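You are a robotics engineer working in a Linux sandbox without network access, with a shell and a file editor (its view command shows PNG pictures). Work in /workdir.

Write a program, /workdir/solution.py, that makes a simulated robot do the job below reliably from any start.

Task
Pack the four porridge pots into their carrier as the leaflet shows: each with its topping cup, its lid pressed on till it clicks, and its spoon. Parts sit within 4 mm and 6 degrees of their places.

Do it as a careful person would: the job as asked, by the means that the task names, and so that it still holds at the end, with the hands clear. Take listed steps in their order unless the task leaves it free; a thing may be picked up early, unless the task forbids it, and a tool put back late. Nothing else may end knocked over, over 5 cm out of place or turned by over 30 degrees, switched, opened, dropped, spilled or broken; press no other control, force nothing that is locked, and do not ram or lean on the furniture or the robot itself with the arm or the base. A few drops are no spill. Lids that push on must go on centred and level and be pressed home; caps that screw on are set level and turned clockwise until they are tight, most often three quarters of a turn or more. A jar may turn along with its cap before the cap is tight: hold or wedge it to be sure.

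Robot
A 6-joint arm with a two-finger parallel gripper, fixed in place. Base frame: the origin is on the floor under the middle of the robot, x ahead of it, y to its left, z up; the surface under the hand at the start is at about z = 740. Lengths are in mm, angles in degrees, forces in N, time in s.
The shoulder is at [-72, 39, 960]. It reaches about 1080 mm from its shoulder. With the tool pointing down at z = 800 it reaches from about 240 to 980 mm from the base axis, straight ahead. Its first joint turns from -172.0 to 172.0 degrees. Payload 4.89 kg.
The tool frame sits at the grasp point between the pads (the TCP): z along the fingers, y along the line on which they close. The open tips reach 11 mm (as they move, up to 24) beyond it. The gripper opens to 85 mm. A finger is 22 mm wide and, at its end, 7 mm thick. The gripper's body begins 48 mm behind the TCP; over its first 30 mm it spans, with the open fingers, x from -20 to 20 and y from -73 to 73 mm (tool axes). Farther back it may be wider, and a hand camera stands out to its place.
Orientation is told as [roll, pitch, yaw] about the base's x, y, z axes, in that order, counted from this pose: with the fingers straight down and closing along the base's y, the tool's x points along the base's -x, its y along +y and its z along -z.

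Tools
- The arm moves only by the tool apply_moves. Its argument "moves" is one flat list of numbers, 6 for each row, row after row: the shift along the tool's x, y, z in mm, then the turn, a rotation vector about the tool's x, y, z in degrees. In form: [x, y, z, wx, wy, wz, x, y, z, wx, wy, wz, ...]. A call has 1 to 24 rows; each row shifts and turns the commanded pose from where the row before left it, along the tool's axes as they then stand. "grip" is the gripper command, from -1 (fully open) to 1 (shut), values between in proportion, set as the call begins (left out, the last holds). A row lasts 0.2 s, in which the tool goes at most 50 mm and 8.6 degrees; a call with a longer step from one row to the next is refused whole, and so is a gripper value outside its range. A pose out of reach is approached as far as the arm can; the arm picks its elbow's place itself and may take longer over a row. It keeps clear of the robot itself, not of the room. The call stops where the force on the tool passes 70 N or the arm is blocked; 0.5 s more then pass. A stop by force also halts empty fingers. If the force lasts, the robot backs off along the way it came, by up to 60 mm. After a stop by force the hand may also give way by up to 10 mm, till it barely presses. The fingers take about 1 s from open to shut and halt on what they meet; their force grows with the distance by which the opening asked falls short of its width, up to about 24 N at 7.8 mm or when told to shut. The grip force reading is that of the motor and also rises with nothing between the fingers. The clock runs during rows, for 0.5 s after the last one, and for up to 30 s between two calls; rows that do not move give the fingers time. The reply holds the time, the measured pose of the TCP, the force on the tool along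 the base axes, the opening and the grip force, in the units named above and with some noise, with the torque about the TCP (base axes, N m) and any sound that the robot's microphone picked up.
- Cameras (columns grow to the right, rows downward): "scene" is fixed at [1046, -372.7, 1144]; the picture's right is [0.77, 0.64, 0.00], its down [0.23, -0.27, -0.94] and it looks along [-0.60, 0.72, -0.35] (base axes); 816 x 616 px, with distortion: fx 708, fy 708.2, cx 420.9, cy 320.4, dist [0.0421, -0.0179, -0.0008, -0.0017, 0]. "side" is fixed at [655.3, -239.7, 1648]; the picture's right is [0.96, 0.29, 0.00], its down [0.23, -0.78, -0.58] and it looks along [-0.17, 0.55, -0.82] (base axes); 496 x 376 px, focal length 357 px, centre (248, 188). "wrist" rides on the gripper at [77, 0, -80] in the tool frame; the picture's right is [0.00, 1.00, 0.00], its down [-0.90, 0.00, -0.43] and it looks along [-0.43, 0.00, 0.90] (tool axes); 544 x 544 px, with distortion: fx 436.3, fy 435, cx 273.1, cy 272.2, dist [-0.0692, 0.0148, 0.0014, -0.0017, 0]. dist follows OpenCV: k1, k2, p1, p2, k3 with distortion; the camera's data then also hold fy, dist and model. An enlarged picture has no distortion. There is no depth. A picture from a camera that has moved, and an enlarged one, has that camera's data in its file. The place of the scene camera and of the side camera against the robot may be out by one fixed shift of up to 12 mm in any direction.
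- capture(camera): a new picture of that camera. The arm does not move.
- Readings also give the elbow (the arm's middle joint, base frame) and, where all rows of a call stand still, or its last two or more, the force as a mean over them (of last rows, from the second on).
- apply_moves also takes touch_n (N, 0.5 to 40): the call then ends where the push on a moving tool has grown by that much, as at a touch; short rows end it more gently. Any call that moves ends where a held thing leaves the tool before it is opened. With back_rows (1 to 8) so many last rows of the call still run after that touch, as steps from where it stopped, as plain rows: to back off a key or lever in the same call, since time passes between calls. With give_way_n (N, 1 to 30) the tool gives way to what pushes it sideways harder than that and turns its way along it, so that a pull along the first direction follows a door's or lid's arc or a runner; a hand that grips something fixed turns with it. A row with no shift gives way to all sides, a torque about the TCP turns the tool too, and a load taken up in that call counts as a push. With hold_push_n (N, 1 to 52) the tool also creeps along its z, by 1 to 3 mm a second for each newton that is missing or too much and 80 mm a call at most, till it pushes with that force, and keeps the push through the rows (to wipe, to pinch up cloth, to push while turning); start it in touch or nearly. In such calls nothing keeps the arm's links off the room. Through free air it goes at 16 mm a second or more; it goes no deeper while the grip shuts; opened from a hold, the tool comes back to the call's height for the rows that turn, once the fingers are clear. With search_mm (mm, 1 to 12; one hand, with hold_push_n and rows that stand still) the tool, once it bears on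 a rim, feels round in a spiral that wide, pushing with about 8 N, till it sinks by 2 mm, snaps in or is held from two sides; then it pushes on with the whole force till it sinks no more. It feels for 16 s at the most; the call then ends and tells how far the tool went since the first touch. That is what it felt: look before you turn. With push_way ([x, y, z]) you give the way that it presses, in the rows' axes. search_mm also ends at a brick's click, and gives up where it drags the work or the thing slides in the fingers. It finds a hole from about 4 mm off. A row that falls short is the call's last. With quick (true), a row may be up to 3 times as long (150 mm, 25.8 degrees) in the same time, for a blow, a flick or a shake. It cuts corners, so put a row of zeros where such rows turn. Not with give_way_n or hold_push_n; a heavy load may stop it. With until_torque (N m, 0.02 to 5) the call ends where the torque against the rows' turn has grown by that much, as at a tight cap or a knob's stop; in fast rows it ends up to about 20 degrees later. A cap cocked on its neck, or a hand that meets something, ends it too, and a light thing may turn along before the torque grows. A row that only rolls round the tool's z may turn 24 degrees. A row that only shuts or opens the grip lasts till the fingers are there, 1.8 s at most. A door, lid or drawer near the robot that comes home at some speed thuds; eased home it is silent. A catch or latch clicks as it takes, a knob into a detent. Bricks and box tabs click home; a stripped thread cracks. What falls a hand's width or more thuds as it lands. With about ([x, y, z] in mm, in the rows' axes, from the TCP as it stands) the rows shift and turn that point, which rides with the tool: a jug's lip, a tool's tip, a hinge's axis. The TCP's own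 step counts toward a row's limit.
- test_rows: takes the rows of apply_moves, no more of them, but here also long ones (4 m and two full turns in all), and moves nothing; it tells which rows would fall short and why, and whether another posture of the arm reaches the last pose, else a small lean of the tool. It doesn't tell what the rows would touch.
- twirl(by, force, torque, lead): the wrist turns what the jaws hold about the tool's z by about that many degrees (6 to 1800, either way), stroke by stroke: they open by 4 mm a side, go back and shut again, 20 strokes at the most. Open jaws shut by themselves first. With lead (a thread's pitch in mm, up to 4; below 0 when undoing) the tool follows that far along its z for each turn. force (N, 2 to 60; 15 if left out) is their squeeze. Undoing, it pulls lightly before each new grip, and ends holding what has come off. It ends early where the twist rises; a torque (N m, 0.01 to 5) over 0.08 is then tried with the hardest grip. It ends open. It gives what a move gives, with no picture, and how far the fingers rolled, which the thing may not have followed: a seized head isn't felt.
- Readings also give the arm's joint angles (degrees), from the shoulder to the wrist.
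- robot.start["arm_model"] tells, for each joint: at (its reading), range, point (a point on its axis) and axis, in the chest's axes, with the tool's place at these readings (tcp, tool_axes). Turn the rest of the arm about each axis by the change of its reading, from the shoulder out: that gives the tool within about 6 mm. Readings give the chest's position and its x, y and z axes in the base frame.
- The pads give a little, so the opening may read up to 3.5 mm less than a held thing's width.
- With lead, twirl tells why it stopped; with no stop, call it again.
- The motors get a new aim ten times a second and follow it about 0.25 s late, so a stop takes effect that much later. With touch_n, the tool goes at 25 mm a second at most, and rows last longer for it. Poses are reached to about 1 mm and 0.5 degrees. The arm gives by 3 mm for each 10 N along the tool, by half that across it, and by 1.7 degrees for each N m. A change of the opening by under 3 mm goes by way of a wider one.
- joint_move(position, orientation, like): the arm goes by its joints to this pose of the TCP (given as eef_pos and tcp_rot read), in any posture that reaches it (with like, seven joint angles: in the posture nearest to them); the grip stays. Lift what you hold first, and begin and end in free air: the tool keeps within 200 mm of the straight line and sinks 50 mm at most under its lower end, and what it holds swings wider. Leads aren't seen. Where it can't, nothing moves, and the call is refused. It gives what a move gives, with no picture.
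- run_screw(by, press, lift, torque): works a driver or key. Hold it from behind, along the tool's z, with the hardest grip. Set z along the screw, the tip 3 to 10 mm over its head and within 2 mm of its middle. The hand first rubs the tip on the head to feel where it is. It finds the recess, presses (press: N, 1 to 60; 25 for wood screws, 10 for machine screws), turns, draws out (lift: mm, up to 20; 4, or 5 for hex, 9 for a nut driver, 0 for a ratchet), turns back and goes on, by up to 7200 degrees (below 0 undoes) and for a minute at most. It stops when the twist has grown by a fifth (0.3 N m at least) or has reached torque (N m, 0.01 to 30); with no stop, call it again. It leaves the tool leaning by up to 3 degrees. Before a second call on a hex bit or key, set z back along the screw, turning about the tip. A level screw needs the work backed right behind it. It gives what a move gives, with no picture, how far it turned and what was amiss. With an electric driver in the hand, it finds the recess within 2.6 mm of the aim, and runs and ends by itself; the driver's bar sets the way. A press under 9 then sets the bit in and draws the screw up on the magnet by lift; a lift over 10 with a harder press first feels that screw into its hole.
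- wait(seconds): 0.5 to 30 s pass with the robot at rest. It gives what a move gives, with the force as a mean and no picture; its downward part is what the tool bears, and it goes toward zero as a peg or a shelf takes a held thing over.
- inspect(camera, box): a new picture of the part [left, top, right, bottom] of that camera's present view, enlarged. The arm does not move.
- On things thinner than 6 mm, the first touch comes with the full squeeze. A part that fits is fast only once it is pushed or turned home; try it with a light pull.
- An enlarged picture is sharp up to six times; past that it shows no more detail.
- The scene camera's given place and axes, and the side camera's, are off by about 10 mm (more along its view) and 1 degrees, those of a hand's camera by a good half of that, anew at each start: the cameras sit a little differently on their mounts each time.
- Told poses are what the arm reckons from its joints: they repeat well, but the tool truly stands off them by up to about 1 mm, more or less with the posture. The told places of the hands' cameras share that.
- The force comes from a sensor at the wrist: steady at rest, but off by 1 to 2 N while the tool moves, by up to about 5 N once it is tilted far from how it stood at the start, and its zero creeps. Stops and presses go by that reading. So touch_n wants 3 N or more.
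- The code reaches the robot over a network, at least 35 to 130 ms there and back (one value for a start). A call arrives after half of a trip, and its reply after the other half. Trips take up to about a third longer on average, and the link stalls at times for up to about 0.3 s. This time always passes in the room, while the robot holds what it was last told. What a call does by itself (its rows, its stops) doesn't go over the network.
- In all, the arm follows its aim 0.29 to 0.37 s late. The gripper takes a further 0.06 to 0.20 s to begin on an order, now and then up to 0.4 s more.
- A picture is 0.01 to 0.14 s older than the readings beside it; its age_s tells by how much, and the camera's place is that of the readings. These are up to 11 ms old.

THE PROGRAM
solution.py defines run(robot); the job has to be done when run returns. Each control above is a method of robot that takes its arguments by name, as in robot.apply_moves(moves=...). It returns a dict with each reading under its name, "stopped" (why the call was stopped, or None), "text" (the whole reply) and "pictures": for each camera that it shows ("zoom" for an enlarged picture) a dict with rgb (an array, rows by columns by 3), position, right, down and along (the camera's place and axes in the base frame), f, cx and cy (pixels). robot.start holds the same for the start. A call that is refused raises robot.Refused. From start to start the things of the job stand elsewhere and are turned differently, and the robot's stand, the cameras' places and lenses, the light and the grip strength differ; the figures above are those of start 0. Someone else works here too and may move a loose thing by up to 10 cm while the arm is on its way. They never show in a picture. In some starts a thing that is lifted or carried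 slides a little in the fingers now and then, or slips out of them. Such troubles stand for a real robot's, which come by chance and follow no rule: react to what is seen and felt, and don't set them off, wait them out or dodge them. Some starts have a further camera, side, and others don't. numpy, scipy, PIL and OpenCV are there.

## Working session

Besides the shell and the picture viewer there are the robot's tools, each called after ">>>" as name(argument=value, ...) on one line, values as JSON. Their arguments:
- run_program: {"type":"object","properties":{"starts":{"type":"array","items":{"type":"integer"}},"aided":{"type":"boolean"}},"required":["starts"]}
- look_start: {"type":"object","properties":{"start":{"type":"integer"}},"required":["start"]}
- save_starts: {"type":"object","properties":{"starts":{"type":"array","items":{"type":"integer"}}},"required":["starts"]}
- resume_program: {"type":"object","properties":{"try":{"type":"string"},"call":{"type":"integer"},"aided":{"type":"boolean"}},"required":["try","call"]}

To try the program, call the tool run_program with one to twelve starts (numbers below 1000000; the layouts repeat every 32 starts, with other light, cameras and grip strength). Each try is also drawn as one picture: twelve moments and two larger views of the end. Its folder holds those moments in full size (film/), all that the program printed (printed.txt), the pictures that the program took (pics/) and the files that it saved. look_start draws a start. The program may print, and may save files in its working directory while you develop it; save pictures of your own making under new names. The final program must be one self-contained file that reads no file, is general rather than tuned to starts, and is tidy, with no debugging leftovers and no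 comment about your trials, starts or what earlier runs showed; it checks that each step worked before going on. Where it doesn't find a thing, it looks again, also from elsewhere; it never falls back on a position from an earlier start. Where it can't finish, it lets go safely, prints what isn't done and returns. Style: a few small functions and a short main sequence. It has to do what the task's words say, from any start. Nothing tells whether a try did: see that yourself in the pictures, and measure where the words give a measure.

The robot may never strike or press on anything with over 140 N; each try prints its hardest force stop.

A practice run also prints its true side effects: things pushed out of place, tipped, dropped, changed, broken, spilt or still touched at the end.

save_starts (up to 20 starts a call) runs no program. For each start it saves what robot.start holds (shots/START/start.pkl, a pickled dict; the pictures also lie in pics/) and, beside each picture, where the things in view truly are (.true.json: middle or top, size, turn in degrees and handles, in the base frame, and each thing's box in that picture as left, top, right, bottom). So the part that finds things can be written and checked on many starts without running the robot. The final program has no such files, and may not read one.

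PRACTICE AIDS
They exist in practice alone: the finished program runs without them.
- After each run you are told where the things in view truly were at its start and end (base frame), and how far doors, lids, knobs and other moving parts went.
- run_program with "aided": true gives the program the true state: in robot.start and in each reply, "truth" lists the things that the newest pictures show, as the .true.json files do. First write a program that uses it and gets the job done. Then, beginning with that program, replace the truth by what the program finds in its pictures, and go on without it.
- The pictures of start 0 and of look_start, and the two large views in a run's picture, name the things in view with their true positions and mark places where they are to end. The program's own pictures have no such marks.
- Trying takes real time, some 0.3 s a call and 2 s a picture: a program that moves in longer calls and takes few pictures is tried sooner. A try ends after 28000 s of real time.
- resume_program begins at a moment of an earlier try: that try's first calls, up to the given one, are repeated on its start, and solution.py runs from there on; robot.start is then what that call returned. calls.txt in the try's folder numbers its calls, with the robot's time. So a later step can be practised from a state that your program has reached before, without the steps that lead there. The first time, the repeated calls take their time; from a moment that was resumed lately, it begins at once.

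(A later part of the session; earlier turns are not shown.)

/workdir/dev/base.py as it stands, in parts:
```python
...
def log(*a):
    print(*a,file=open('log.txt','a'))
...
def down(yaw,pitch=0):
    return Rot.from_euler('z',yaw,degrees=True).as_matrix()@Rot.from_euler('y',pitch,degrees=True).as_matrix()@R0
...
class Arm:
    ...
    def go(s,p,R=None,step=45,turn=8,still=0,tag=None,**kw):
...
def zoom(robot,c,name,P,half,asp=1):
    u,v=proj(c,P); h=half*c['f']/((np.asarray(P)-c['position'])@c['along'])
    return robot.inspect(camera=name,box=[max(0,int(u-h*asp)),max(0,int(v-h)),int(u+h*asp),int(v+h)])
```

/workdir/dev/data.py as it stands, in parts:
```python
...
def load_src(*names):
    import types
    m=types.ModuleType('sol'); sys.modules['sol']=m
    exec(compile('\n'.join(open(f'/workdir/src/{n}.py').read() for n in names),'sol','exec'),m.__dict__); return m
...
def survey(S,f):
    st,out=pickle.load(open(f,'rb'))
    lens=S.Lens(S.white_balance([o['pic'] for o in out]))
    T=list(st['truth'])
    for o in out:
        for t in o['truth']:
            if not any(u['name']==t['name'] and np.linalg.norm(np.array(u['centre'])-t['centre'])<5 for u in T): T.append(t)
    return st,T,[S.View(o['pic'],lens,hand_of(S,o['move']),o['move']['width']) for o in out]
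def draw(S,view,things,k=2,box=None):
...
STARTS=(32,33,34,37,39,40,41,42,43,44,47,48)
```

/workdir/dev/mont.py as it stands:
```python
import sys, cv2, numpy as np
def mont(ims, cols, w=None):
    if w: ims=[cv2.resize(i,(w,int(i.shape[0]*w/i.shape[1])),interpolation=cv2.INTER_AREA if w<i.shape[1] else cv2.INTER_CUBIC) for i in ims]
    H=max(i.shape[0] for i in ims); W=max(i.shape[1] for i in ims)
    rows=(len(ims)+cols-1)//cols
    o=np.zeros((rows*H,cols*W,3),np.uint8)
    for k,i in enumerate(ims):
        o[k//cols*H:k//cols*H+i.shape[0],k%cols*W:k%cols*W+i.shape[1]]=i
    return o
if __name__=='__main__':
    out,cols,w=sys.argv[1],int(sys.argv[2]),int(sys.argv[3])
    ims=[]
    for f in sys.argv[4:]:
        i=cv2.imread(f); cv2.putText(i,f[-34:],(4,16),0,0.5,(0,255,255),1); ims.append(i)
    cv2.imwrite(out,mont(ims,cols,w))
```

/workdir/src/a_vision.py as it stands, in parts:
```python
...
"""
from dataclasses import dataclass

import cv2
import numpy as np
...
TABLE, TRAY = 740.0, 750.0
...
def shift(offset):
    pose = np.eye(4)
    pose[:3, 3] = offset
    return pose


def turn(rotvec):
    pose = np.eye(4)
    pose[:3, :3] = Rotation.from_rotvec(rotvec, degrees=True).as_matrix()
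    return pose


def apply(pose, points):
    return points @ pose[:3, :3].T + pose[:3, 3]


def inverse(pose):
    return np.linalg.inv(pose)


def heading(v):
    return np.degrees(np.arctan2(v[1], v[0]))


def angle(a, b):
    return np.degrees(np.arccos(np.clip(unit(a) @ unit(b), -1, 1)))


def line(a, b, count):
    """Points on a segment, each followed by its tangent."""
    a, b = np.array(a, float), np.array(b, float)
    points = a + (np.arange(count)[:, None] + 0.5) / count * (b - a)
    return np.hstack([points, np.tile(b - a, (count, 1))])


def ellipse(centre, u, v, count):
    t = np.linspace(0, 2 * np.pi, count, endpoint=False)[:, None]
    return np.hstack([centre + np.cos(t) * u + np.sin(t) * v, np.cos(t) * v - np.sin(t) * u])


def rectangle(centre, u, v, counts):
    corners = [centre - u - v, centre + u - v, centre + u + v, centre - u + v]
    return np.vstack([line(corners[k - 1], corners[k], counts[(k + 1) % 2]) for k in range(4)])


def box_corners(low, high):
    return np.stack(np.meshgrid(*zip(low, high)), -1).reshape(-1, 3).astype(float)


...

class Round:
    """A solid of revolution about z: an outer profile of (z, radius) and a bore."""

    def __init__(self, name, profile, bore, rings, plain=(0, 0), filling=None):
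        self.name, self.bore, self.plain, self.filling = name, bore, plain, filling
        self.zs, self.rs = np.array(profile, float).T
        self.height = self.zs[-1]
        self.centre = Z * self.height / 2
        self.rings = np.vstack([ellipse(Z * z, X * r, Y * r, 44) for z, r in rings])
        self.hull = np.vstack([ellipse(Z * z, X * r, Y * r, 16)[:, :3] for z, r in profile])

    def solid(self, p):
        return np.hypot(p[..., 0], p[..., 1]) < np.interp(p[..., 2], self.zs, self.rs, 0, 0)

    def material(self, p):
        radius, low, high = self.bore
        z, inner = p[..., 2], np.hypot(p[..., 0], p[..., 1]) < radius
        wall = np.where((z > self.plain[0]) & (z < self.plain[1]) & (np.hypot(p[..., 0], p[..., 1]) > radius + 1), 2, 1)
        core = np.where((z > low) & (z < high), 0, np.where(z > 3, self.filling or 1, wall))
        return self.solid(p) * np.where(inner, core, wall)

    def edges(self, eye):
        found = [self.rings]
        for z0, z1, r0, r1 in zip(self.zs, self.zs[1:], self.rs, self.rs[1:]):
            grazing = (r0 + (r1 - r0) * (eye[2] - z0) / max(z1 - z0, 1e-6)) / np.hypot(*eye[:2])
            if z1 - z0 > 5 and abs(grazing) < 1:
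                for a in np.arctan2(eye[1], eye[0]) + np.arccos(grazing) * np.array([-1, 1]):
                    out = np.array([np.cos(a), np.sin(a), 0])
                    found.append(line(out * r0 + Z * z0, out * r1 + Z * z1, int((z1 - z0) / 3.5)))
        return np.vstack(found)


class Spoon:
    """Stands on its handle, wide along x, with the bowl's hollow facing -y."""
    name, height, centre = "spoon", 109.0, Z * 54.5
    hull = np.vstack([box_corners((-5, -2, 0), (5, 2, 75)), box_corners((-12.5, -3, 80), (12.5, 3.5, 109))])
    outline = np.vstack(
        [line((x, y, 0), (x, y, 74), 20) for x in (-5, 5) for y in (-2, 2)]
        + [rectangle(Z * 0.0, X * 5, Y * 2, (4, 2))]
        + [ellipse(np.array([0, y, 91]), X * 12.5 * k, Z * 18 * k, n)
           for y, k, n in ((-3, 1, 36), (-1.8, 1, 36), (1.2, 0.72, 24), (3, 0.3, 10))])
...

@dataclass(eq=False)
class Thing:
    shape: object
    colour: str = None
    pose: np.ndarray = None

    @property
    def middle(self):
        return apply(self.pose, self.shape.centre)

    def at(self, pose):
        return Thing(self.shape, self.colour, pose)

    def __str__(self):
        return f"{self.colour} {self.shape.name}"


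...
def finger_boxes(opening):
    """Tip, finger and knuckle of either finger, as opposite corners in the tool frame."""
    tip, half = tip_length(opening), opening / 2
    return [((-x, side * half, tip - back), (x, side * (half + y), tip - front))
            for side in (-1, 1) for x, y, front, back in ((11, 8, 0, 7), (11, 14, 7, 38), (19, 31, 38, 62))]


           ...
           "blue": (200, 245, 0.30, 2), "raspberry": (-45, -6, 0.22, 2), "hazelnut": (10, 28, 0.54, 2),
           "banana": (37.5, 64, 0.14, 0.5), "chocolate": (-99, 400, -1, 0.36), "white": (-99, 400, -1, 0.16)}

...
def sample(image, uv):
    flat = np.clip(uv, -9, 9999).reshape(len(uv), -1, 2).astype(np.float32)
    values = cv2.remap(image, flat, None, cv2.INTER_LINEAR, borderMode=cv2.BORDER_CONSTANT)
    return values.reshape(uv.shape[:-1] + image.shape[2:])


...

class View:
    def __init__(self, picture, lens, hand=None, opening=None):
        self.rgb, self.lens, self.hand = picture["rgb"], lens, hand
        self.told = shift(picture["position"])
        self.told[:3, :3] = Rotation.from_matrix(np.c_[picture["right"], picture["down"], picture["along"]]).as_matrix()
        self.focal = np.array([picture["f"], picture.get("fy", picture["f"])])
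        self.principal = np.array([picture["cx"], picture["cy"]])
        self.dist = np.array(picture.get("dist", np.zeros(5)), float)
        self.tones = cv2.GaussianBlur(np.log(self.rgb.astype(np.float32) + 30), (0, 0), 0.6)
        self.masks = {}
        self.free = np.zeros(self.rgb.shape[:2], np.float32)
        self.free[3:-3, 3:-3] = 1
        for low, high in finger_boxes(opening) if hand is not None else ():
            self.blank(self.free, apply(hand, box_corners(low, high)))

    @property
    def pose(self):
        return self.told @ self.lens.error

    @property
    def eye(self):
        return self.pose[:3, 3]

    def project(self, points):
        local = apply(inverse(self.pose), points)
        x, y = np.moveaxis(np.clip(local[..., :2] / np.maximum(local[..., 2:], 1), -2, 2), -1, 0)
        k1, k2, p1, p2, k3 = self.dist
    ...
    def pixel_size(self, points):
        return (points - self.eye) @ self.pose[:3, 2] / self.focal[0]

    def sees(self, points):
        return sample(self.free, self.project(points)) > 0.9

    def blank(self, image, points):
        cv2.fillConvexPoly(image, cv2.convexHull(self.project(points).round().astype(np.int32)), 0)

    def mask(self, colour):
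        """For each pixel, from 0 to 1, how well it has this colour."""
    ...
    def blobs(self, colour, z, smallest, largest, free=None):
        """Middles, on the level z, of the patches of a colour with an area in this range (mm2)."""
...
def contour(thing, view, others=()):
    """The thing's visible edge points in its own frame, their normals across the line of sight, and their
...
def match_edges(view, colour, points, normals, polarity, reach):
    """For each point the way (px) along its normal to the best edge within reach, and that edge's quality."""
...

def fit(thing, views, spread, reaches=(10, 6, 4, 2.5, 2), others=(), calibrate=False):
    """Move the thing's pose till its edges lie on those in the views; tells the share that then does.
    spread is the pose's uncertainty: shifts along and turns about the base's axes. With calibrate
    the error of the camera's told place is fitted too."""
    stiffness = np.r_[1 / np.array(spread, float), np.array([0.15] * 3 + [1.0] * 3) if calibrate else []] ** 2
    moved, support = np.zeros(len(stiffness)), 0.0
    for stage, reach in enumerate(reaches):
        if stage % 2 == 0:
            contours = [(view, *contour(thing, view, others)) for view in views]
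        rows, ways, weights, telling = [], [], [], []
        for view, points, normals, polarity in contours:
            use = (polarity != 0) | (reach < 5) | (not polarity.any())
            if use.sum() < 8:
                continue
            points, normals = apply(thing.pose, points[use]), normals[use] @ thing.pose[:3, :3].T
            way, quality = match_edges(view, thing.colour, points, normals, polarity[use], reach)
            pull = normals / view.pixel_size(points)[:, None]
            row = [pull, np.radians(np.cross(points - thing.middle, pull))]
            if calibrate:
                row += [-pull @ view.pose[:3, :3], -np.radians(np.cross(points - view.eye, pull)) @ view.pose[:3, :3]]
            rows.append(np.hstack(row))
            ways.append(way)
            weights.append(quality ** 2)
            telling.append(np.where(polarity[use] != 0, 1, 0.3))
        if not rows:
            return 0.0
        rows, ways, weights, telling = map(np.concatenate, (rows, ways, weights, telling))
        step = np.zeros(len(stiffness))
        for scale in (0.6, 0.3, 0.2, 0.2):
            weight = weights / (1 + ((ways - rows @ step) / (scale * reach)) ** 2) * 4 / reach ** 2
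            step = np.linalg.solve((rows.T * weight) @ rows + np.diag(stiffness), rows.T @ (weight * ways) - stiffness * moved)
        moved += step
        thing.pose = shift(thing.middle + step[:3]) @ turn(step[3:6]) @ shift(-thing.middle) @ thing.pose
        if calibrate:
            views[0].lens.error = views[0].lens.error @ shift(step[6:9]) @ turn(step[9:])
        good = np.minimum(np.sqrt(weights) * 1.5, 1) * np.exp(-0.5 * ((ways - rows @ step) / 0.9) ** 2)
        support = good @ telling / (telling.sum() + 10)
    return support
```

View /workdir/view/a.png

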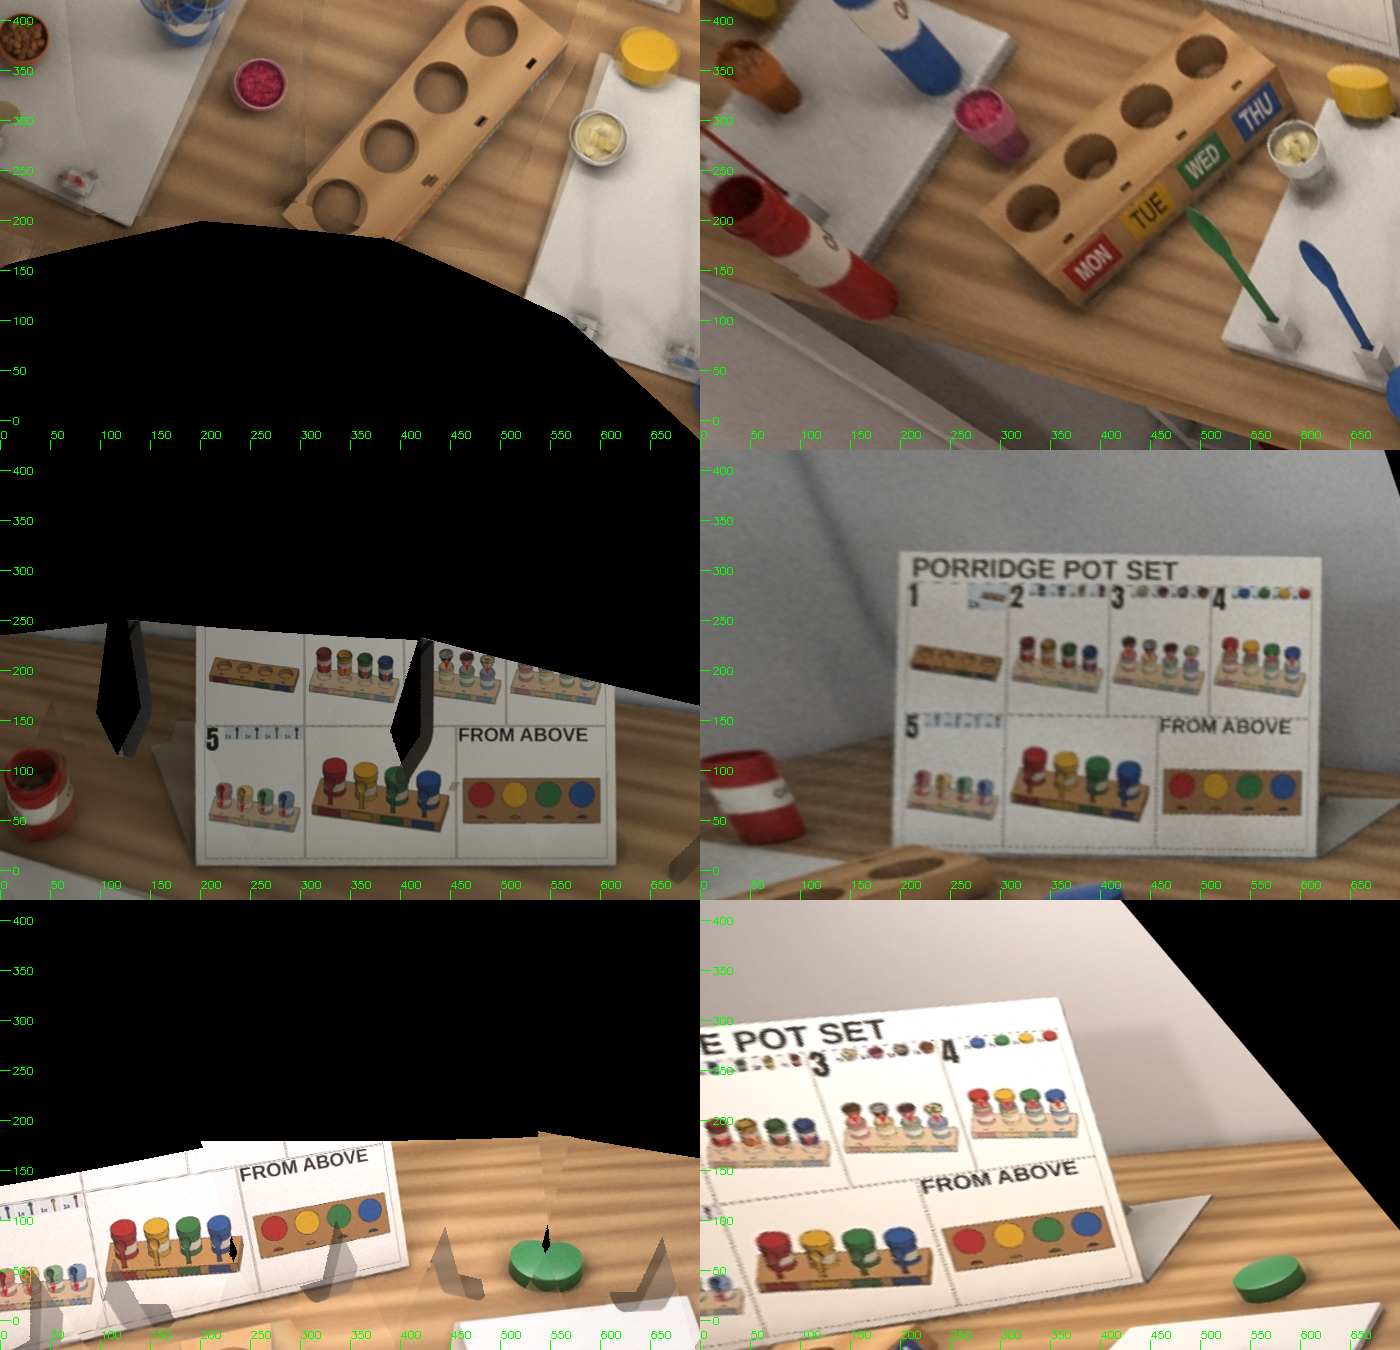

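```bash
cd /workdir && python3 - <<'E'
s=open('src/a_vision.py').read()
s=s.replace("from dataclasses import dataclass\n","from dataclasses import dataclass\nfrom itertools import product\n")
a=s.index("class Round:"); b=s.index("@dataclass")
s=s[:a]+'''class Round:
    """A solid of revolution about z: an outer profile of (z, radius), a bore of (radius, from z, to z),
    the rings that show as edges, a band of the wall in another colour, and the material of its filling."""

    def __init__(self, name, profile, bore, rings, band=(0, 0), filling=1):
        self.name, self.bore, self.band, self.filling = name, bore, band, filling
        self.zs, self.rs = np.array(profile, float).T
        self.height = self.zs[-1]
        self.centre = Z * self.height / 2
        self.rings = np.vstack([ellipse(Z * z, X * r, Y * r, 44) for z, r in rings])
        levels = np.r_[self.zs, np.arange(8, self.height, 8)]
        self.hull = np.vstack([ellipse(Z * z, X * r, Y * r, 16)[:, :3]
                               for z, r in zip(levels, np.interp(levels, self.zs, self.rs))])

    def solid(self, p):
        return np.hypot(p[..., 0], p[..., 1]) < np.interp(p[..., 2], self.zs, self.rs, 0, 0)

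    def material(self, p):
        radius, low, high = self.bore
        z, r = p[..., 2], np.hypot(p[..., 0], p[..., 1])
        wall = np.where((z > self.band[0]) & (z < self.band[1]), 2, 1)
        inside = np.where(z > high, 1, np.where(z > low, 0, np.where(z > low - 2, self.filling, wall)))
        return self.solid(p) * np.where(r < radius, inside, wall)

    def edges(self, eye):
        found = [self.rings]
        for z0, z1, r0, r1 in zip(self.zs, self.zs[1:], self.rs, self.rs[1:]):
            grazing = (r0 + (r1 - r0) * (eye[2] - z0) / (z1 - z0)) / np.hypot(*eye[:2])
            if z1 - z0 > 5 and abs(grazing) < 1:
                for a in np.arctan2(eye[1], eye[0]) + np.arccos(grazing) * np.array([-1, 1]):
                    out = np.array([np.cos(a), np.sin(a), 0])
                    found.append(line(out * r0 + Z * z0, out * r1 + Z * z1, int((z1 - z0) / 3.5)))
        return np.vstack(found)


class Outlined:
    """A shape whose edges are the same from every side."""

    def edges(self, eye):
        return self.outline

    def material(self, p):
        return self.solid(p) * 2


class Spoon(Outlined):
    """Stands on its handle, wide along x, with the bowl's hollow facing -y."""
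    name, height, centre = "spoon", 109.0, Z * 54.5
    outline = np.vstack(
        [line((x, y, 0), (x, y, 74), 20) for x in (-5, 5) for y in (-2, 2)]
        + [rectangle(Z * 0.0, X * 5, Y * 2, (4, 2))]
        + [ellipse(np.array([0, y, 91]), X * 12.5 * k, Z * 18 * k, n)
           for y, k, n in ((-3, 1, 36), (-1.8, 1, 36), (1.2, 0.72, 24), (3, 0.3, 10))])
    hull = outline[::2, :3]

    def solid(self, p):
        x, y, z = np.moveaxis(p, -1, 0)
        bowl = np.hypot(x / 12.5, (z - 91) / 18)
        handle = (abs(x) < 5) & (abs(y) < 2) & (z > 0) & (z < 76)
        return handle | ((bowl < 1) & (y > -3) & (y < np.interp(bowl, (0, 0.3, 0.72, 1), (3.5, 3, 1.2, -1.8))))

    material = solid


class Carrier(Outlined):
    """Four holes along x, Monday's first, each with a spoon slot on its -y side."""
    name, centre = "carrier", Z * 16.5
    holes = np.array([[x, 14.0, 33.0] for x in (-117, -39, 39, 117)])
    marks = holes - Y * 52
    hull = box_corners((-160, -52, 0), (160, 52, 33))
    outline = np.vstack([ellipse(hole, X * 26.9, Y * 26.9, 36) for hole in holes]
                        + [rectangle(slot, X * 5.9, Y * 2.75, (4, 2)) for slot in marks]
                        + [rectangle(Z * 33, X * 160, Y * 52, (30, 12))])

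    def solid(self, p):
        return (abs(p - self.centre) < (160, 52, 16.3)).all(-1)


class Leaflet(Outlined):
    """An A3 card that faces -y and leans back; its marks are the four lids in the drawing from above."""
    name, up = "leaflet", np.array([0, 0.479, 0.878])
    centre = up * 153
    marks = up * 76 + np.outer([76, 109.4, 142.9, 176.3], X)
    hull = np.vstack([line(X * -210, (-210, 146, 268), 30)[:, :3], line(X * 210, (210, 146, 268), 30)[:, :3],
                      box_corners((-210, 0, 0), (210, 150, 5))])

    def __init__(self):
        self.outline = np.vstack([ellipse(mark, X * 12.6, self.up * 12.6, 16) for mark in self.marks]
                                 + [rectangle(self.centre, X * 210, self.up * 148.5, (30, 20))])

    def solid(self, p):
        x, y, z = np.moveaxis(p, -1, 0)
        return (abs(x) < 210) & (z > 4) & (z < 265) & (abs(y - z * self.up[1] / self.up[2] - 5.5) < 5)


POT = Round("pot", [(0, 24), (2, 26), (74.9, 26), (75, 29), (78, 29), (78.1, 26), (85, 26)], (24, 45, 99),
            [(0, 24), (2, 26), (35, 26), (60, 26), (75, 29), (78, 29), (85, 26), (85, 24)], (35, 60), 2)
CUP_PROFILE = [(0, 19), (17.9, 22.5), (18, 26), (28, 26)]
CUP_RINGS = [(0, 19), (18, 26), (28, 26), (28, 24.4)]
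CUP = Round("cup", CUP_PROFILE, (24.4, 22, 99), CUP_RINGS)
PALE_CUP = Round("cup", CUP_PROFILE, (24.4, 22, 99), CUP_RINGS + [(22, 24.2)], (-1, 99))
LID = Round("lid", [(0, 29.4), (20, 29.4)], (27.5, -1, 17), [(0, 29.4), (0, 27.5), (20, 29.4)])
SPOON, CARRIER, LEAFLET = Spoon(), Carrier(), Leaflet()


'''+s[b:]
s=s.replace('''    def at(self, pose):''','''    @property
    def hull(self):
        return apply(self.pose, self.shape.hull)

    def at(self, pose):''')
s=s.replace('''"white": (-99, 400, -1, 0.16)}''','''"white": (-99, 400, -1, 0.16),
           "wood": (18, 40, 0.24, 0.7)}''')
a=s.index("class View:"); b=s.index("    @property\n    def pose(self)")
s=s[:a]+'''class View:
    def __init__(self, picture, lens, hand=None, opening=None):
        self.rgb, self.lens, self.hand, self.opening = picture["rgb"], lens, hand, opening
        self.told = shift(picture["position"])
        self.told[:3, :3] = Rotation.from_matrix(np.c_[picture["right"], picture["down"], picture["along"]]).as_matrix()
        self.focal = np.array([picture["f"], picture.get("fy", picture["f"])])
        self.principal = np.array([picture["cx"], picture["cy"]])
        self.dist = np.array(picture.get("dist", np.zeros(5)), float)
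        self.tones = cv2.GaussianBlur(np.log(self.rgb.astype(np.float32) + 30), (0, 0), 0.6)
        self.masks = {}
        self.cover_fingers()

    def cover_fingers(self):
        self.free = np.zeros(self.rgb.shape[:2], np.float32)
        self.free[3:-3, 3:-3] = 1
        for low, high in finger_boxes(self.opening) if self.hand is not None else ():
            self.blank(self.free, apply(self.hand, box_corners(low, high)))

'''+s[b:]
a=s.index("def fit(")
s=s[:a]+'''def fit(thing, views, spread, reaches=(10, 6, 4, 2.5, 2), others=(), calibrate=False):
    """Move the thing's pose till its edges lie on those in the views; tells the share that then does.
    spread is the pose's uncertainty: shifts along and turns about its own axes. With calibrate
    the error of the camera's told place is fitted too."""
    stiffness = np.r_[spread, [10, 10, 15, 1, 1, 1] if calibrate else []] ** -2.0
    centre, moved, support = thing.shape.centre, np.zeros(len(stiffness)), 0.0
    for stage, reach in enumerate(reaches):
        if stage % 2 == 0:
            contours = [(view, *contour(thing, view, others)) for view in views]
        matches = []
        for view, points, normals, polarity in contours:
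            use = (polarity != 0) | (reach < 5) | (not polarity.any())
            if use.sum() >= 8:
                placed, turned = apply(thing.pose, points[use]), normals[use] @ thing.pose[:3, :3].T
                row = [normals[use], np.radians(np.cross(points[use] - centre, normals[use]))]
                if calibrate:
                    row += [-v @ view.pose[:3, :3] for v in (turned, np.radians(np.cross(placed - view.eye, turned)))]
                matches.append((np.hstack(row) / view.pixel_size(placed)[:, None], np.where(polarity[use], 1, 0.3),
                                *match_edges(view, thing.colour, placed, turned, polarity[use], reach)))
        if not matches:
            return 0.0
        rows, telling, ways, quality = map(np.concatenate, zip(*matches))
        step = np.zeros(len(stiffness))
        for scale in (0.6, 0.3, 0.2, 0.2):
            weighted = rows.T * (2 * quality / reach) ** 2 / (1 + ((ways - rows @ step) / (scale * reach)) ** 2)
            step = np.linalg.solve(weighted @ rows + np.diag(stiffness), weighted @ ways - stiffness * moved)
        moved += step
        thing.pose = thing.pose @ shift(centre + step[:3]) @ turn(step[3:6]) @ shift(-centre)
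        if calibrate:
            views[0].lens.error = views[0].lens.error @ shift(step[6:9]) @ turn(step[9:])
        good = np.minimum(quality * 1.5, 1) * np.exp(-0.5 * ((ways - rows @ step) / 0.9) ** 2)
        support = good @ telling / (telling.sum() + 10)
    return support
'''
open('src/a_vision.py','w').write(s)
E
cat > src/b_find.py <<'E'

# ---------------------------------------------------------------- finding things

DAYS = [("red", "hazelnut"), ("yellow", "chocolate"), ("green", "raspberry"), ("blue", "banana")]
LEVEL = (15, 15, 0.01, 0.01, 0.01, 6)
LOOSE = (15, 15, 15, 15, 15, 20)


def rows_of_four(marks, found):
    """Level poses that bring at least three of four marks onto the places found for each."""
    spacing, poses = np.linalg.norm(marks[1] - marks[0]), []
    for k in range(3):
        for a, b in product(found[k], found[k + 1]):
            if abs(np.linalg.norm(b - a) / spacing - 1) < 0.15:
                pose = shift((a + b) / 2) @ turn(Z * heading(b - a)) @ shift(-marks[k:k + 2].mean(0))
                hits = sum((np.linalg.norm(places - mark, axis=1) < spacing / 5).any()
                           for places, mark in zip(found, apply(pose, marks)))
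                if hits >= 3 and not any(np.allclose(apply(pose, marks), apply(p, marks), atol=6) for p in poses):
                    poses.append(pose)
    return poses


def find_marked(shape, colours, views, spread=LEVEL, others=()):
    """The pose of the carrier or the leaflet, from its row of four marks, or None."""
    best, least = None, 0.5
    for view in views:
        found = [view.blobs(colour, TABLE + shape.marks[0, 2], 20, 150 if colour == "slot" else 1500) for colour in colours]
        for pose in rows_of_four(shape.marks, found):
            thing = Thing(shape, None, pose)
            fit(thing, [view], spread, (12, 8, 6, 4), others)
            support = fit(thing, views, spread, (6, 4, 3, 2), others)
            if support > least:
                best, least = thing.pose, support
    return best


def find_carrier(views, spread=LEVEL, others=()):
    return find_marked(CARRIER, ["slot"] * 4, views, spread, others)


def sight_carrier(view):
    """The carrier's pose in one view of a camera whose place is still in doubt."""
    return find_carrier([view], (15, 15, 20, 1, 1, 6))


def calibrate(carrier, views):
    """Find the camera's true place on the hand and the carrier's pose; tells how well they then agree."""
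    sightings = [(view, pose) for view in views if (pose := sight_carrier(view)) is not None]
    if len(sightings) < 2:
        return 0.0
    rows = np.vstack([np.c_[view.pose[:3, :3], -X, -Y] for view, _ in sightings])
    found = np.linalg.lstsq(rows, np.concatenate([Z * TABLE - pose[:3, 3] for _, pose in sightings]), rcond=0.05)[0]
    views[0].lens.error = views[0].lens.error @ shift(found[:3])
    carrier.pose = shift([*found[3:], TABLE]) @ turn(Z * heading(sightings[-1][1][:3, 0]))
    for reaches in ((12, 8, 6, 4), (4, 3, 2, 2)):
        for view in views:
            view.cover_fingers()
        support = fit(carrier, views, LEVEL, reaches, calibrate=True)
    return support


def attitudes(shape):
    """Groups of ways in which a part may rest, the likeliest first."""
    def tipped(tilts, count, spins=(0,)):
        return [turn(Z * yaw) @ turn(Y * tilt) @ turn(Z * spin)
                for tilt, spin, yaw in product(tilts, spins, np.arange(count) * 360 / count)]
    if shape is SPOON:
        return [tipped([0], 12), tipped([90], 36, (90, -90))]
    return [tipped([0], 1), tipped([14, 27], 8), tipped([90], 24) + tipped([180], 1), tipped([78, 102], 16)]


def colour_patches(part, views, others):
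    """Places where the views show the part's colour, other than on things that are known."""
    spots = []
    for view in views:
        free = view.free.copy()
        for other in others:
            if other.colour == part.colour or other.shape is LEAFLET:
                view.blank(free, other.hull)
        spots += list(view.blobs(part.colour, TRAY + part.shape.centre[2], 90, 7000, free))
    spots, places = np.reshape(spots, (-1, 3)), []
    spots = spots[np.hypot(spots[:, 0], spots[:, 1]) < 1250]
    while len(spots) and len(places) < 10:
        near = np.linalg.norm(spots[:, None] - spots, axis=2) < 35
        cluster = near[near.sum(1).argmax()]
        places.append(spots[cluster].mean(0))
        spots = spots[~cluster]
    return places


def best_shift(thing, views, others):
    """Slide the thing over the table to where its outline best parts its colour from the rest; tells how well."""
    shifts = np.array(list(product(range(-45, 46, 3), range(-45, 46, 3), (0, TRAY - TABLE))), float)
    total, count = np.zeros(len(shifts)), 25
    for view in views:
        points, normals, polarity = contour(thing, view, others)
        keep = np.flatnonzero(polarity)[::2]
        moves = view.project(thing.middle + shifts) - view.project(thing.middle)
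        for offset, sign in ((-1.7, 1), (3.5, -1)) if len(keep) else ():
            uv = view.project(apply(thing.pose, points[keep] + offset * polarity[keep, None] * normals[keep]))
            total += sign * sample(view.mask(thing.colour), uv + moves[:, None]).sum(1) / 255
        count += len(keep)
    thing.pose = shift(shifts[total.argmax()]) @ thing.pose
    return total.max() / count


def best_views(place, views):
    return sorted((view for view in views if view.sees(place[None])[0]), key=lambda view: np.linalg.norm(view.eye - place))[:4]


def plausible(thing, others):
    """Whether the thing rests on something and doesn't share its room with another part."""
    low = thing.hull[:, 2].min()
    return TABLE - 7 < low < TABLE + 45 and not any(
        isinstance(other.shape, Round) and other.shape.solid(apply(inverse(other.pose), thing.middle)) for other in others)


def find_part(part, views, others):
    """The part's pose wherever the views show it, and how well it fits them."""
    places, best, least = colour_patches(part, views, others), None, 0.0
    for group in attitudes(part.shape):
        guesses = []
        for place, attitude in product(places, group):
            guess, chosen = part.at(attitude), best_views(place, views)
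            guess.pose = shift([*(place - guess.middle)[:2], TABLE - guess.hull[:, 2].min()]) @ attitude
            guesses.append((best_shift(guess, chosen, [o for o in others if np.linalg.norm(o.middle - place) < 250]), guess))
        for _, guess in sorted(guesses, key=lambda scored: -scored[0])[:4]:
            chosen = best_views(guess.middle, views)
            fit(guess, chosen, LOOSE, (8, 6, 6, 5), others)
            support = fit(guess, chosen, LOOSE, (5, 4, 3, 2), others)
            if support > least and plausible(guess, others):
                best, least = guess.pose, support
        if least > 0.7:
            break
    return best, least
E
cd dev && cat > t5.py <<'E'
from data import *
import time
S=load_src('a_vision','b_find'); np.set_printoptions(suppress=True,precision=1,linewidth=200)
def run(n,show=False):
    st,T,V=survey(S,f'/workdir/runs/009_start{n}/data.pkl'); t0=time.time()
    c=S.Thing(S.CARRIER); q=S.calibrate(c,V); t=[t for t in T if 'carrier' in t['name']][0]
    L=S.Thing(S.LEAFLET,None,S.find_marked(S.LEAFLET,[d[0] for d in S.DAYS],V))
    out='%d cal %.2f %s leaflet %s %.1fs\n'%(n,q,c.middle[:2]-t['centre'][:2],L.pose is not None and '%.2f'%S.fit(L,V,S.LEVEL,(2,)),time.time()-t0)
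    known=[c]+([L] if L.pose is not None else [])
    parts=[S.Thing(S.POT,d[0]) for d in S.DAYS]+[S.Thing(S.PALE_CUP if d[1]=='banana' else S.CUP,d[1]) for d in S.DAYS]+[S.Thing(k,d[0]) for k in (S.LID,S.SPOON) for d in S.DAYS]
    for p in parts:
        p.pose,q=S.find_part(p,V,known)
        if p.pose is None: out+=f'[{p} NONE] '; continue
        known.append(p)
        t=min([t for t in T if p.shape.name==t['name'].split()[-1]],key=lambda t:np.linalg.norm(p.middle-t['centre']))
        e=np.linalg.norm(p.middle-t['centre']); dt=S.angle(p.pose[:3,2],S.Z)-t['tilt']
        if p.shape is S.SPOON: dt=(S.heading(p.pose[:3,0])-t['yaw']+180)%360-180
        out+=('%s%s %.2f %.1f %.0f%s '%('[%s '%p if e>3 or abs(dt)>5 or q<.6 else '','',q,e,dt,']' if e>3 or abs(dt)>5 or q<.6 else ','))
    if show: cv2.imwrite('/workdir/view/a.png',mont([draw(S,V[k],known) for k in show],2,900))
    return out+'%.0fs'%(time.time()-t0)
if __name__=='__main__':
    if len(sys.argv)>1: print(run(int(sys.argv[1]),[int(k) for k in sys.argv[2:]]))
    else:
        from multiprocessing import Pool
        for o in Pool(2).imap(run,STARTS): print(o)
E
OMP_NUM_THREADS=1 python3 t5.py
```

```text
multiprocessing.pool.RemoteTraceback: 
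"""
Traceback (most recent call last):
  File "/workdir/dev/t5.py", line 12, in run
    p.pose,q=S.find_part(p,V,known)
             ~~~~~~~~~~~^^^^^^^^^^^
  File "sol", line 544, in find_part
  File "sol", line 519, in best_shift
OverflowError: Python integer -1 out of bounds for uint64
"""

The above exception was the direct cause of the following exception:

Traceback (most recent call last):
  File "/workdir/dev/t5.py", line 25, in <module>
    for o in Pool(2).imap(run,STARTS): print(o)
             ~~~~~~~~~~~~^^^^^^^^^^^^
OverflowError: Python integer -1 out of bounds for uint64
```

```bash
cd /workdir && sed -i 's|total += sign \* sample(view.mask(thing.colour), uv + moves\[:, None\]).sum(1) / 255|total += sample(view.mask(thing.colour), uv + moves[:, None]).sum(1) / 255 * sign|' src/b_find.py && cd dev && OMP_NUM_THREADS=1 python3 t5.py
```

```text
32 cal 0.33 [16.2 13.7] leaflet False 2.1s
[red pot  0.53 25.0 1] [yellow pot  0.46 25.4 1] [green pot  0.41 20.1 1] [blue pot  0.36 20.0 2] [hazelnut cup  0.45 25.2 24] [chocolate cup  0.37 19.4 10] [raspberry cup  0.68 19.5 8] [banana cup  0.52 23.9 16] [red lid  0.40 24.5 5] [yellow lid  0.50 20.7 -3] [green lid  0.45 24.6 26] [blue lid  0.52 195.2 2] [red spoon  0.38 358.7 72] [yellow spoon  0.46 27.4 177] [green spoon  0.43 19.6 -4] [blue spoon  0.41 18.8 -0] 161s
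33 cal 0.95 [ 0.8 -0.5] leaflet 0.73 2.3s
 0.68 1.3 0,  0.73 1.9 0, [green pot  0.70 3.1 -0]  0.74 1.3 0,  0.67 1.2 1,  0.60 0.9 2,  0.67 1.6 2, [banana cup  0.73 1.8 6]  0.86 1.6 1,  0.80 1.1 1,  0.79 1.2 0, [blue lid  0.86 177.5 0] [red spoon  0.57 0.8 0] [yellow spoon  0.58 1.1 -1] [green spoon  0.52 0.8 1] [blue spoon  0.58 1.2 0] 55s
34 cal 0.92 [-0.1 -0.6] leaflet 0.79 2.3s
 0.68 0.8 1,  0.79 1.2 -1,  0.67 0.6 1,  0.68 0.9 0,  0.61 0.4 2, [chocolate cup  0.51 2.3 3]  0.71 0.4 3, [banana cup  0.64 2.4 7]  0.81 1.0 1,  0.78 0.4 -0,  0.76 0.4 1, [blue lid  0.79 276.6 3]  0.63 0.6 2, [yellow spoon  0.59 0.8 -1]  0.62 3.0 1, [blue spoon  0.56 0.5 -1] 82s
37 cal 0.94 [-0.6 -0.8] leaflet 0.74 2.1s
 0.71 2.1 0,  0.80 1.7 0,  0.73 2.0 0,  0.71 2.0 0,  0.68 1.8 4, [chocolate cup  0.52 1.4 2]  0.73 1.3 1,  0.74 1.2 1,  0.82 1.4 0,  0.81 0.8 0,  0.80 1.6 2, [blue lid  0.85 131.1 1] [red spoon  0.54 3.1 1] [yellow spoon  0.61 9.8 1]  0.63 1.6 1, [blue spoon  0.70 13.8 -5] 45s
39 cal 0.96 [-0.4  0.4] leaflet 0.80 2.5s
 0.62 1.9 0,  0.71 1.6 0,  0.74 0.9 0,  0.68 1.6 0,  0.71 1.3 1, [chocolate cup  0.45 2.9 20]  0.75 0.8 1,  0.69 1.2 0,  0.83 1.9 0,  0.82 1.6 1,  0.80 2.0 1, [blue lid  0.85 159.7 0] [red spoon  0.56 1.9 -2] [yellow spoon  0.53 1.2 -1]  0.67 1.7 1, [blue spoon  0.57 1.6 1] 71s
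40 cal 0.93 [0.8 0.6] leaflet 0.79 2.2s
 0.71 0.8 0,  0.76 1.7 0,  0.72 1.2 0,  0.77 1.1 0,  0.70 1.4 2, [chocolate cup  0.50 1.1 1]  0.78 0.5 1, [banana cup  0.68 2.8 7]  0.85 0.8 0,  0.83 1.2 1,  0.78 2.5 -0, [blue lid  0.87 107.0 -9] [red spoon  0.59 0.3 -0] [yellow spoon  0.59 1.1 -1]  0.64 1.6 -0,  0.67 1.0 1, 49s
41 cal 0.90 [-1.4  1.1] leaflet 0.80 2.0s
 0.63 1.8 1,  0.65 2.8 0,  0.66 2.7 0,  0.73 2.3 -0, [hazelnut cup  0.57 2.7 5] [chocolate cup  0.51 13.6 169] [raspberry cup  0.72 19.8 174] [banana cup  0.66 2.3 6]  0.71 2.0 0,  0.73 1.8 1,  0.72 1.9 1, [blue lid  0.77 122.9 1] [red spoon  0.55 1.9 -1] [yellow spoon  0.63 11.9 -3]  0.60 2.2 2, [blue spoon  0.56 2.0 4] 83s
42 cal 0.95 [0.2 0.6] leaflet 0.79 2.5s
 0.73 1.7 1,  0.73 1.2 0,  0.70 1.0 0,  0.74 1.5 0,  0.79 1.0 0, [chocolate cup  0.48 13.8 174]  0.77 1.0 2,  0.78 0.6 1,  0.81 0.9 1,  0.79 1.1 1,  0.83 1.1 -1, [blue lid  0.86 121.6 0]  0.65 0.5 -1, [yellow spoon  0.56 0.6 0]  0.60 0.6 1, [blue spoon  0.58 2.4 -2] 37s
43 cal 0.92 [-0.2  0.4] leaflet 0.77 2.2s
 0.76 1.2 0,  0.86 0.8 -1,  0.69 1.5 0,  0.75 1.1 0,  0.83 0.9 1, [chocolate cup  0.64 5.4 157]  0.74 0.7 2,  0.67 1.9 3,  0.84 0.7 0,  0.83 1.1 0,  0.82 0.9 1, [blue lid  0.80 188.1 1]  0.66 1.1 -1, [yellow spoon  0.57 0.9 -1]  0.62 1.6 0,  0.66 1.2 1, 53s
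44 cal 0.95 [ 0.  -0.3] leaflet 0.72 2.3s
 0.66 2.9 0,  0.69 1.4 1, [green pot  0.73 3.8 1]  0.70 1.5 1,  0.69 0.5 1,  0.63 1.0 2,  0.76 0.7 0,  0.67 1.0 1,  0.82 0.5 1,  0.82 1.7 2,  0.82 0.8 1, [blue lid  0.83 199.0 1] [red spoon  0.59 0.5 0] [yellow spoon  0.55 0.6 -2] [green spoon  0.52 0.6 -1] [blue spoon  0.63 4.6 -1] 67s
47 cal 0.93 [0.2 1.1] leaflet 0.78 2.4s
 0.68 1.5 0,  0.72 0.7 0,  0.66 1.2 0,  0.75 1.3 0,  0.74 0.2 1, [chocolate cup  0.55 3.7 10]  0.71 1.6 2, [banana cup  0.68 2.5 7]  0.85 1.3 1,  0.79 2.4 1,  0.83 1.7 0, [blue lid  0.73 138.0 2] [red spoon  0.58 0.8 -1] [yellow spoon  0.52 0.5 -2] [green spoon  0.56 1.6 -1]  0.63 1.3 3, 70s
48 cal 0.93 [-0.   1.5] leaflet 0.73 1.8s
[red pot  0.65 4.9 3]  0.73 2.1 0, [green pot  0.68 5.5 1]  0.74 1.2 0, [hazelnut cup  0.49 1.5 2] [chocolate cup  0.50 2.4 1] [raspberry cup  0.71 11.0 154]  0.71 1.3 0,  0.75 1.5 1,  0.74 2.0 1,  0.78 1.7 1, [blue lid  0.78 114.3 17] [red spoon  0.52 1.6 -0] [yellow spoon  0.59 1.5 0] [green spoon  0.56 1.9 1] [blue spoon  0.56 1.2 -1] 78s
```

```bash
cd /workdir && ls runs/006_start4/pics/*.png runs/007_start4/pics/*.png | xargs -n1 basename | tr '\n' ' '; python3 dev/mont.py view/a.png 6 320 $(ls runs/006_start4/pics/*zoom*.png runs/007_start4/pics/*zoom*.png | head -24)
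```

```text
000_scene.png 000_side.png 000_wrist.png 003_wrist.png 004_zoom.png 009_wrist.png 010_zoom.png 015_wrist.png 016_zoom.png 021_wrist.png 022_zoom.png 027_wrist.png 028_zoom.png 033_wrist.png 034_zoom.png 039_wrist.png 040_zoom.png 045_wrist.png 046_zoom.png 051_wrist.png 052_zoom.png 000_scene.png 000_side.png 000_wrist.png 001_zoom.png 002_zoom.png 003_zoom.png 005_zoom.png 008_zoom.png 010_zoom.png 013_zoom.png 015_zoom.png 
```

View /workdir/view/a.png

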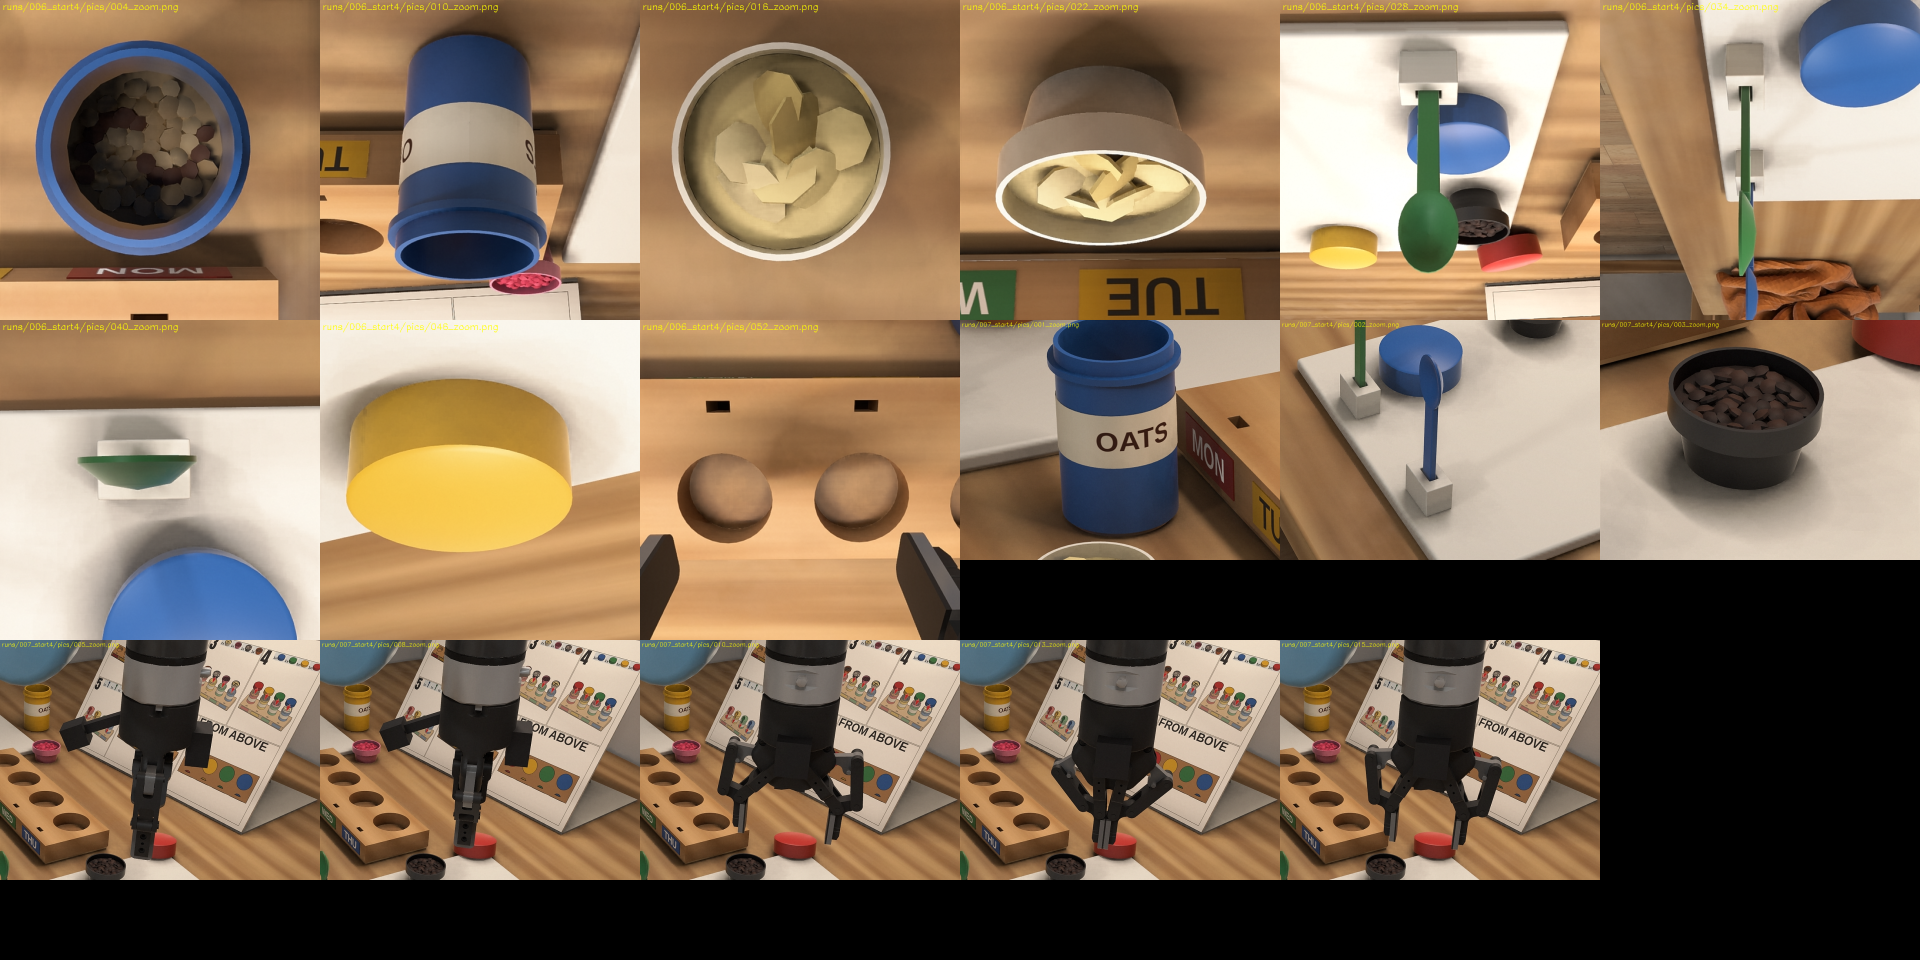

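```bash
cd /workdir && cp solution.py dev/survey_prog.py && cat dev/base.py > solution.py && cat >> solution.py <<'E'
def run(robot):
    a=Arm(robot); T=robot.start['truth']; b=np.array([60,0.]); out=[]
    az=lambda p:np.degrees(np.arctan2(p[1]-b[1],p[0]-b[0]))
    K=np.array([t for t in T if t['name']=='pot carrier'][0]['centre'])
    def shot(p,R,tag,P=None):
        a.go(p,R,still=2); r=robot.capture(camera='wrist')
        z=zoom(robot,r['pictures']['wrist'],'wrist',P,62)['pictures']['zoom'] if P is not None else None
        out.append(dict(pic=r['pictures']['wrist'],zoom=z,tag=tag,truth=r['truth'],move={k:v for k,v in a.r.items() if k not in('pictures','truth')}))
    t=np.radians(az(K)); shot([K[0]-100*np.cos(t),K[1]-100*np.sin(t),1060],down(az(K)),None)
    for d in(-85,85):
        a.go([K[0],K[1],1000],down(az(K)))
        t=np.radians(az(K)+d); shot([K[0]-30*np.cos(t),K[1]-30*np.sin(t),970],down(az(K)+d),None)
    pick=[]
    for name,n in(('porridge pot',1),('chocolate cup',1),('banana cup',1),('raspberry cup',1),('pot lid',1),('porridge spoon',2)):
        pick+=sorted([t for t in T if t['name']==name and t['tilt']<1 and np.hypot(t['centre'][0]-60,t['centre'][1])<800],key=lambda t:abs(az(t['centre'])-az(K)))[:n]
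    for t in pick:
        c=np.array(t['centre']); y=t['yaw']+90 if 'spoon' in t['name'] else az(c)
        for d,pitch in((-85,-20),(0,-25),(85,-20),(40,15)):
            R=down(y+d,pitch); p=c-R[:,2]*(115 if 'spoon' in t['name'] or 'porridge' in t['name'] else 110); p[2]=max(p[2],892)
            a.go([a.p[0],a.p[1],960]); a.go([p[0],p[1],960],down(y,0)); shot(p,R,t,c)
    pickle.dump((robot.start,out),open('data.pkl','wb'))
E
```

```text
(no output)
```

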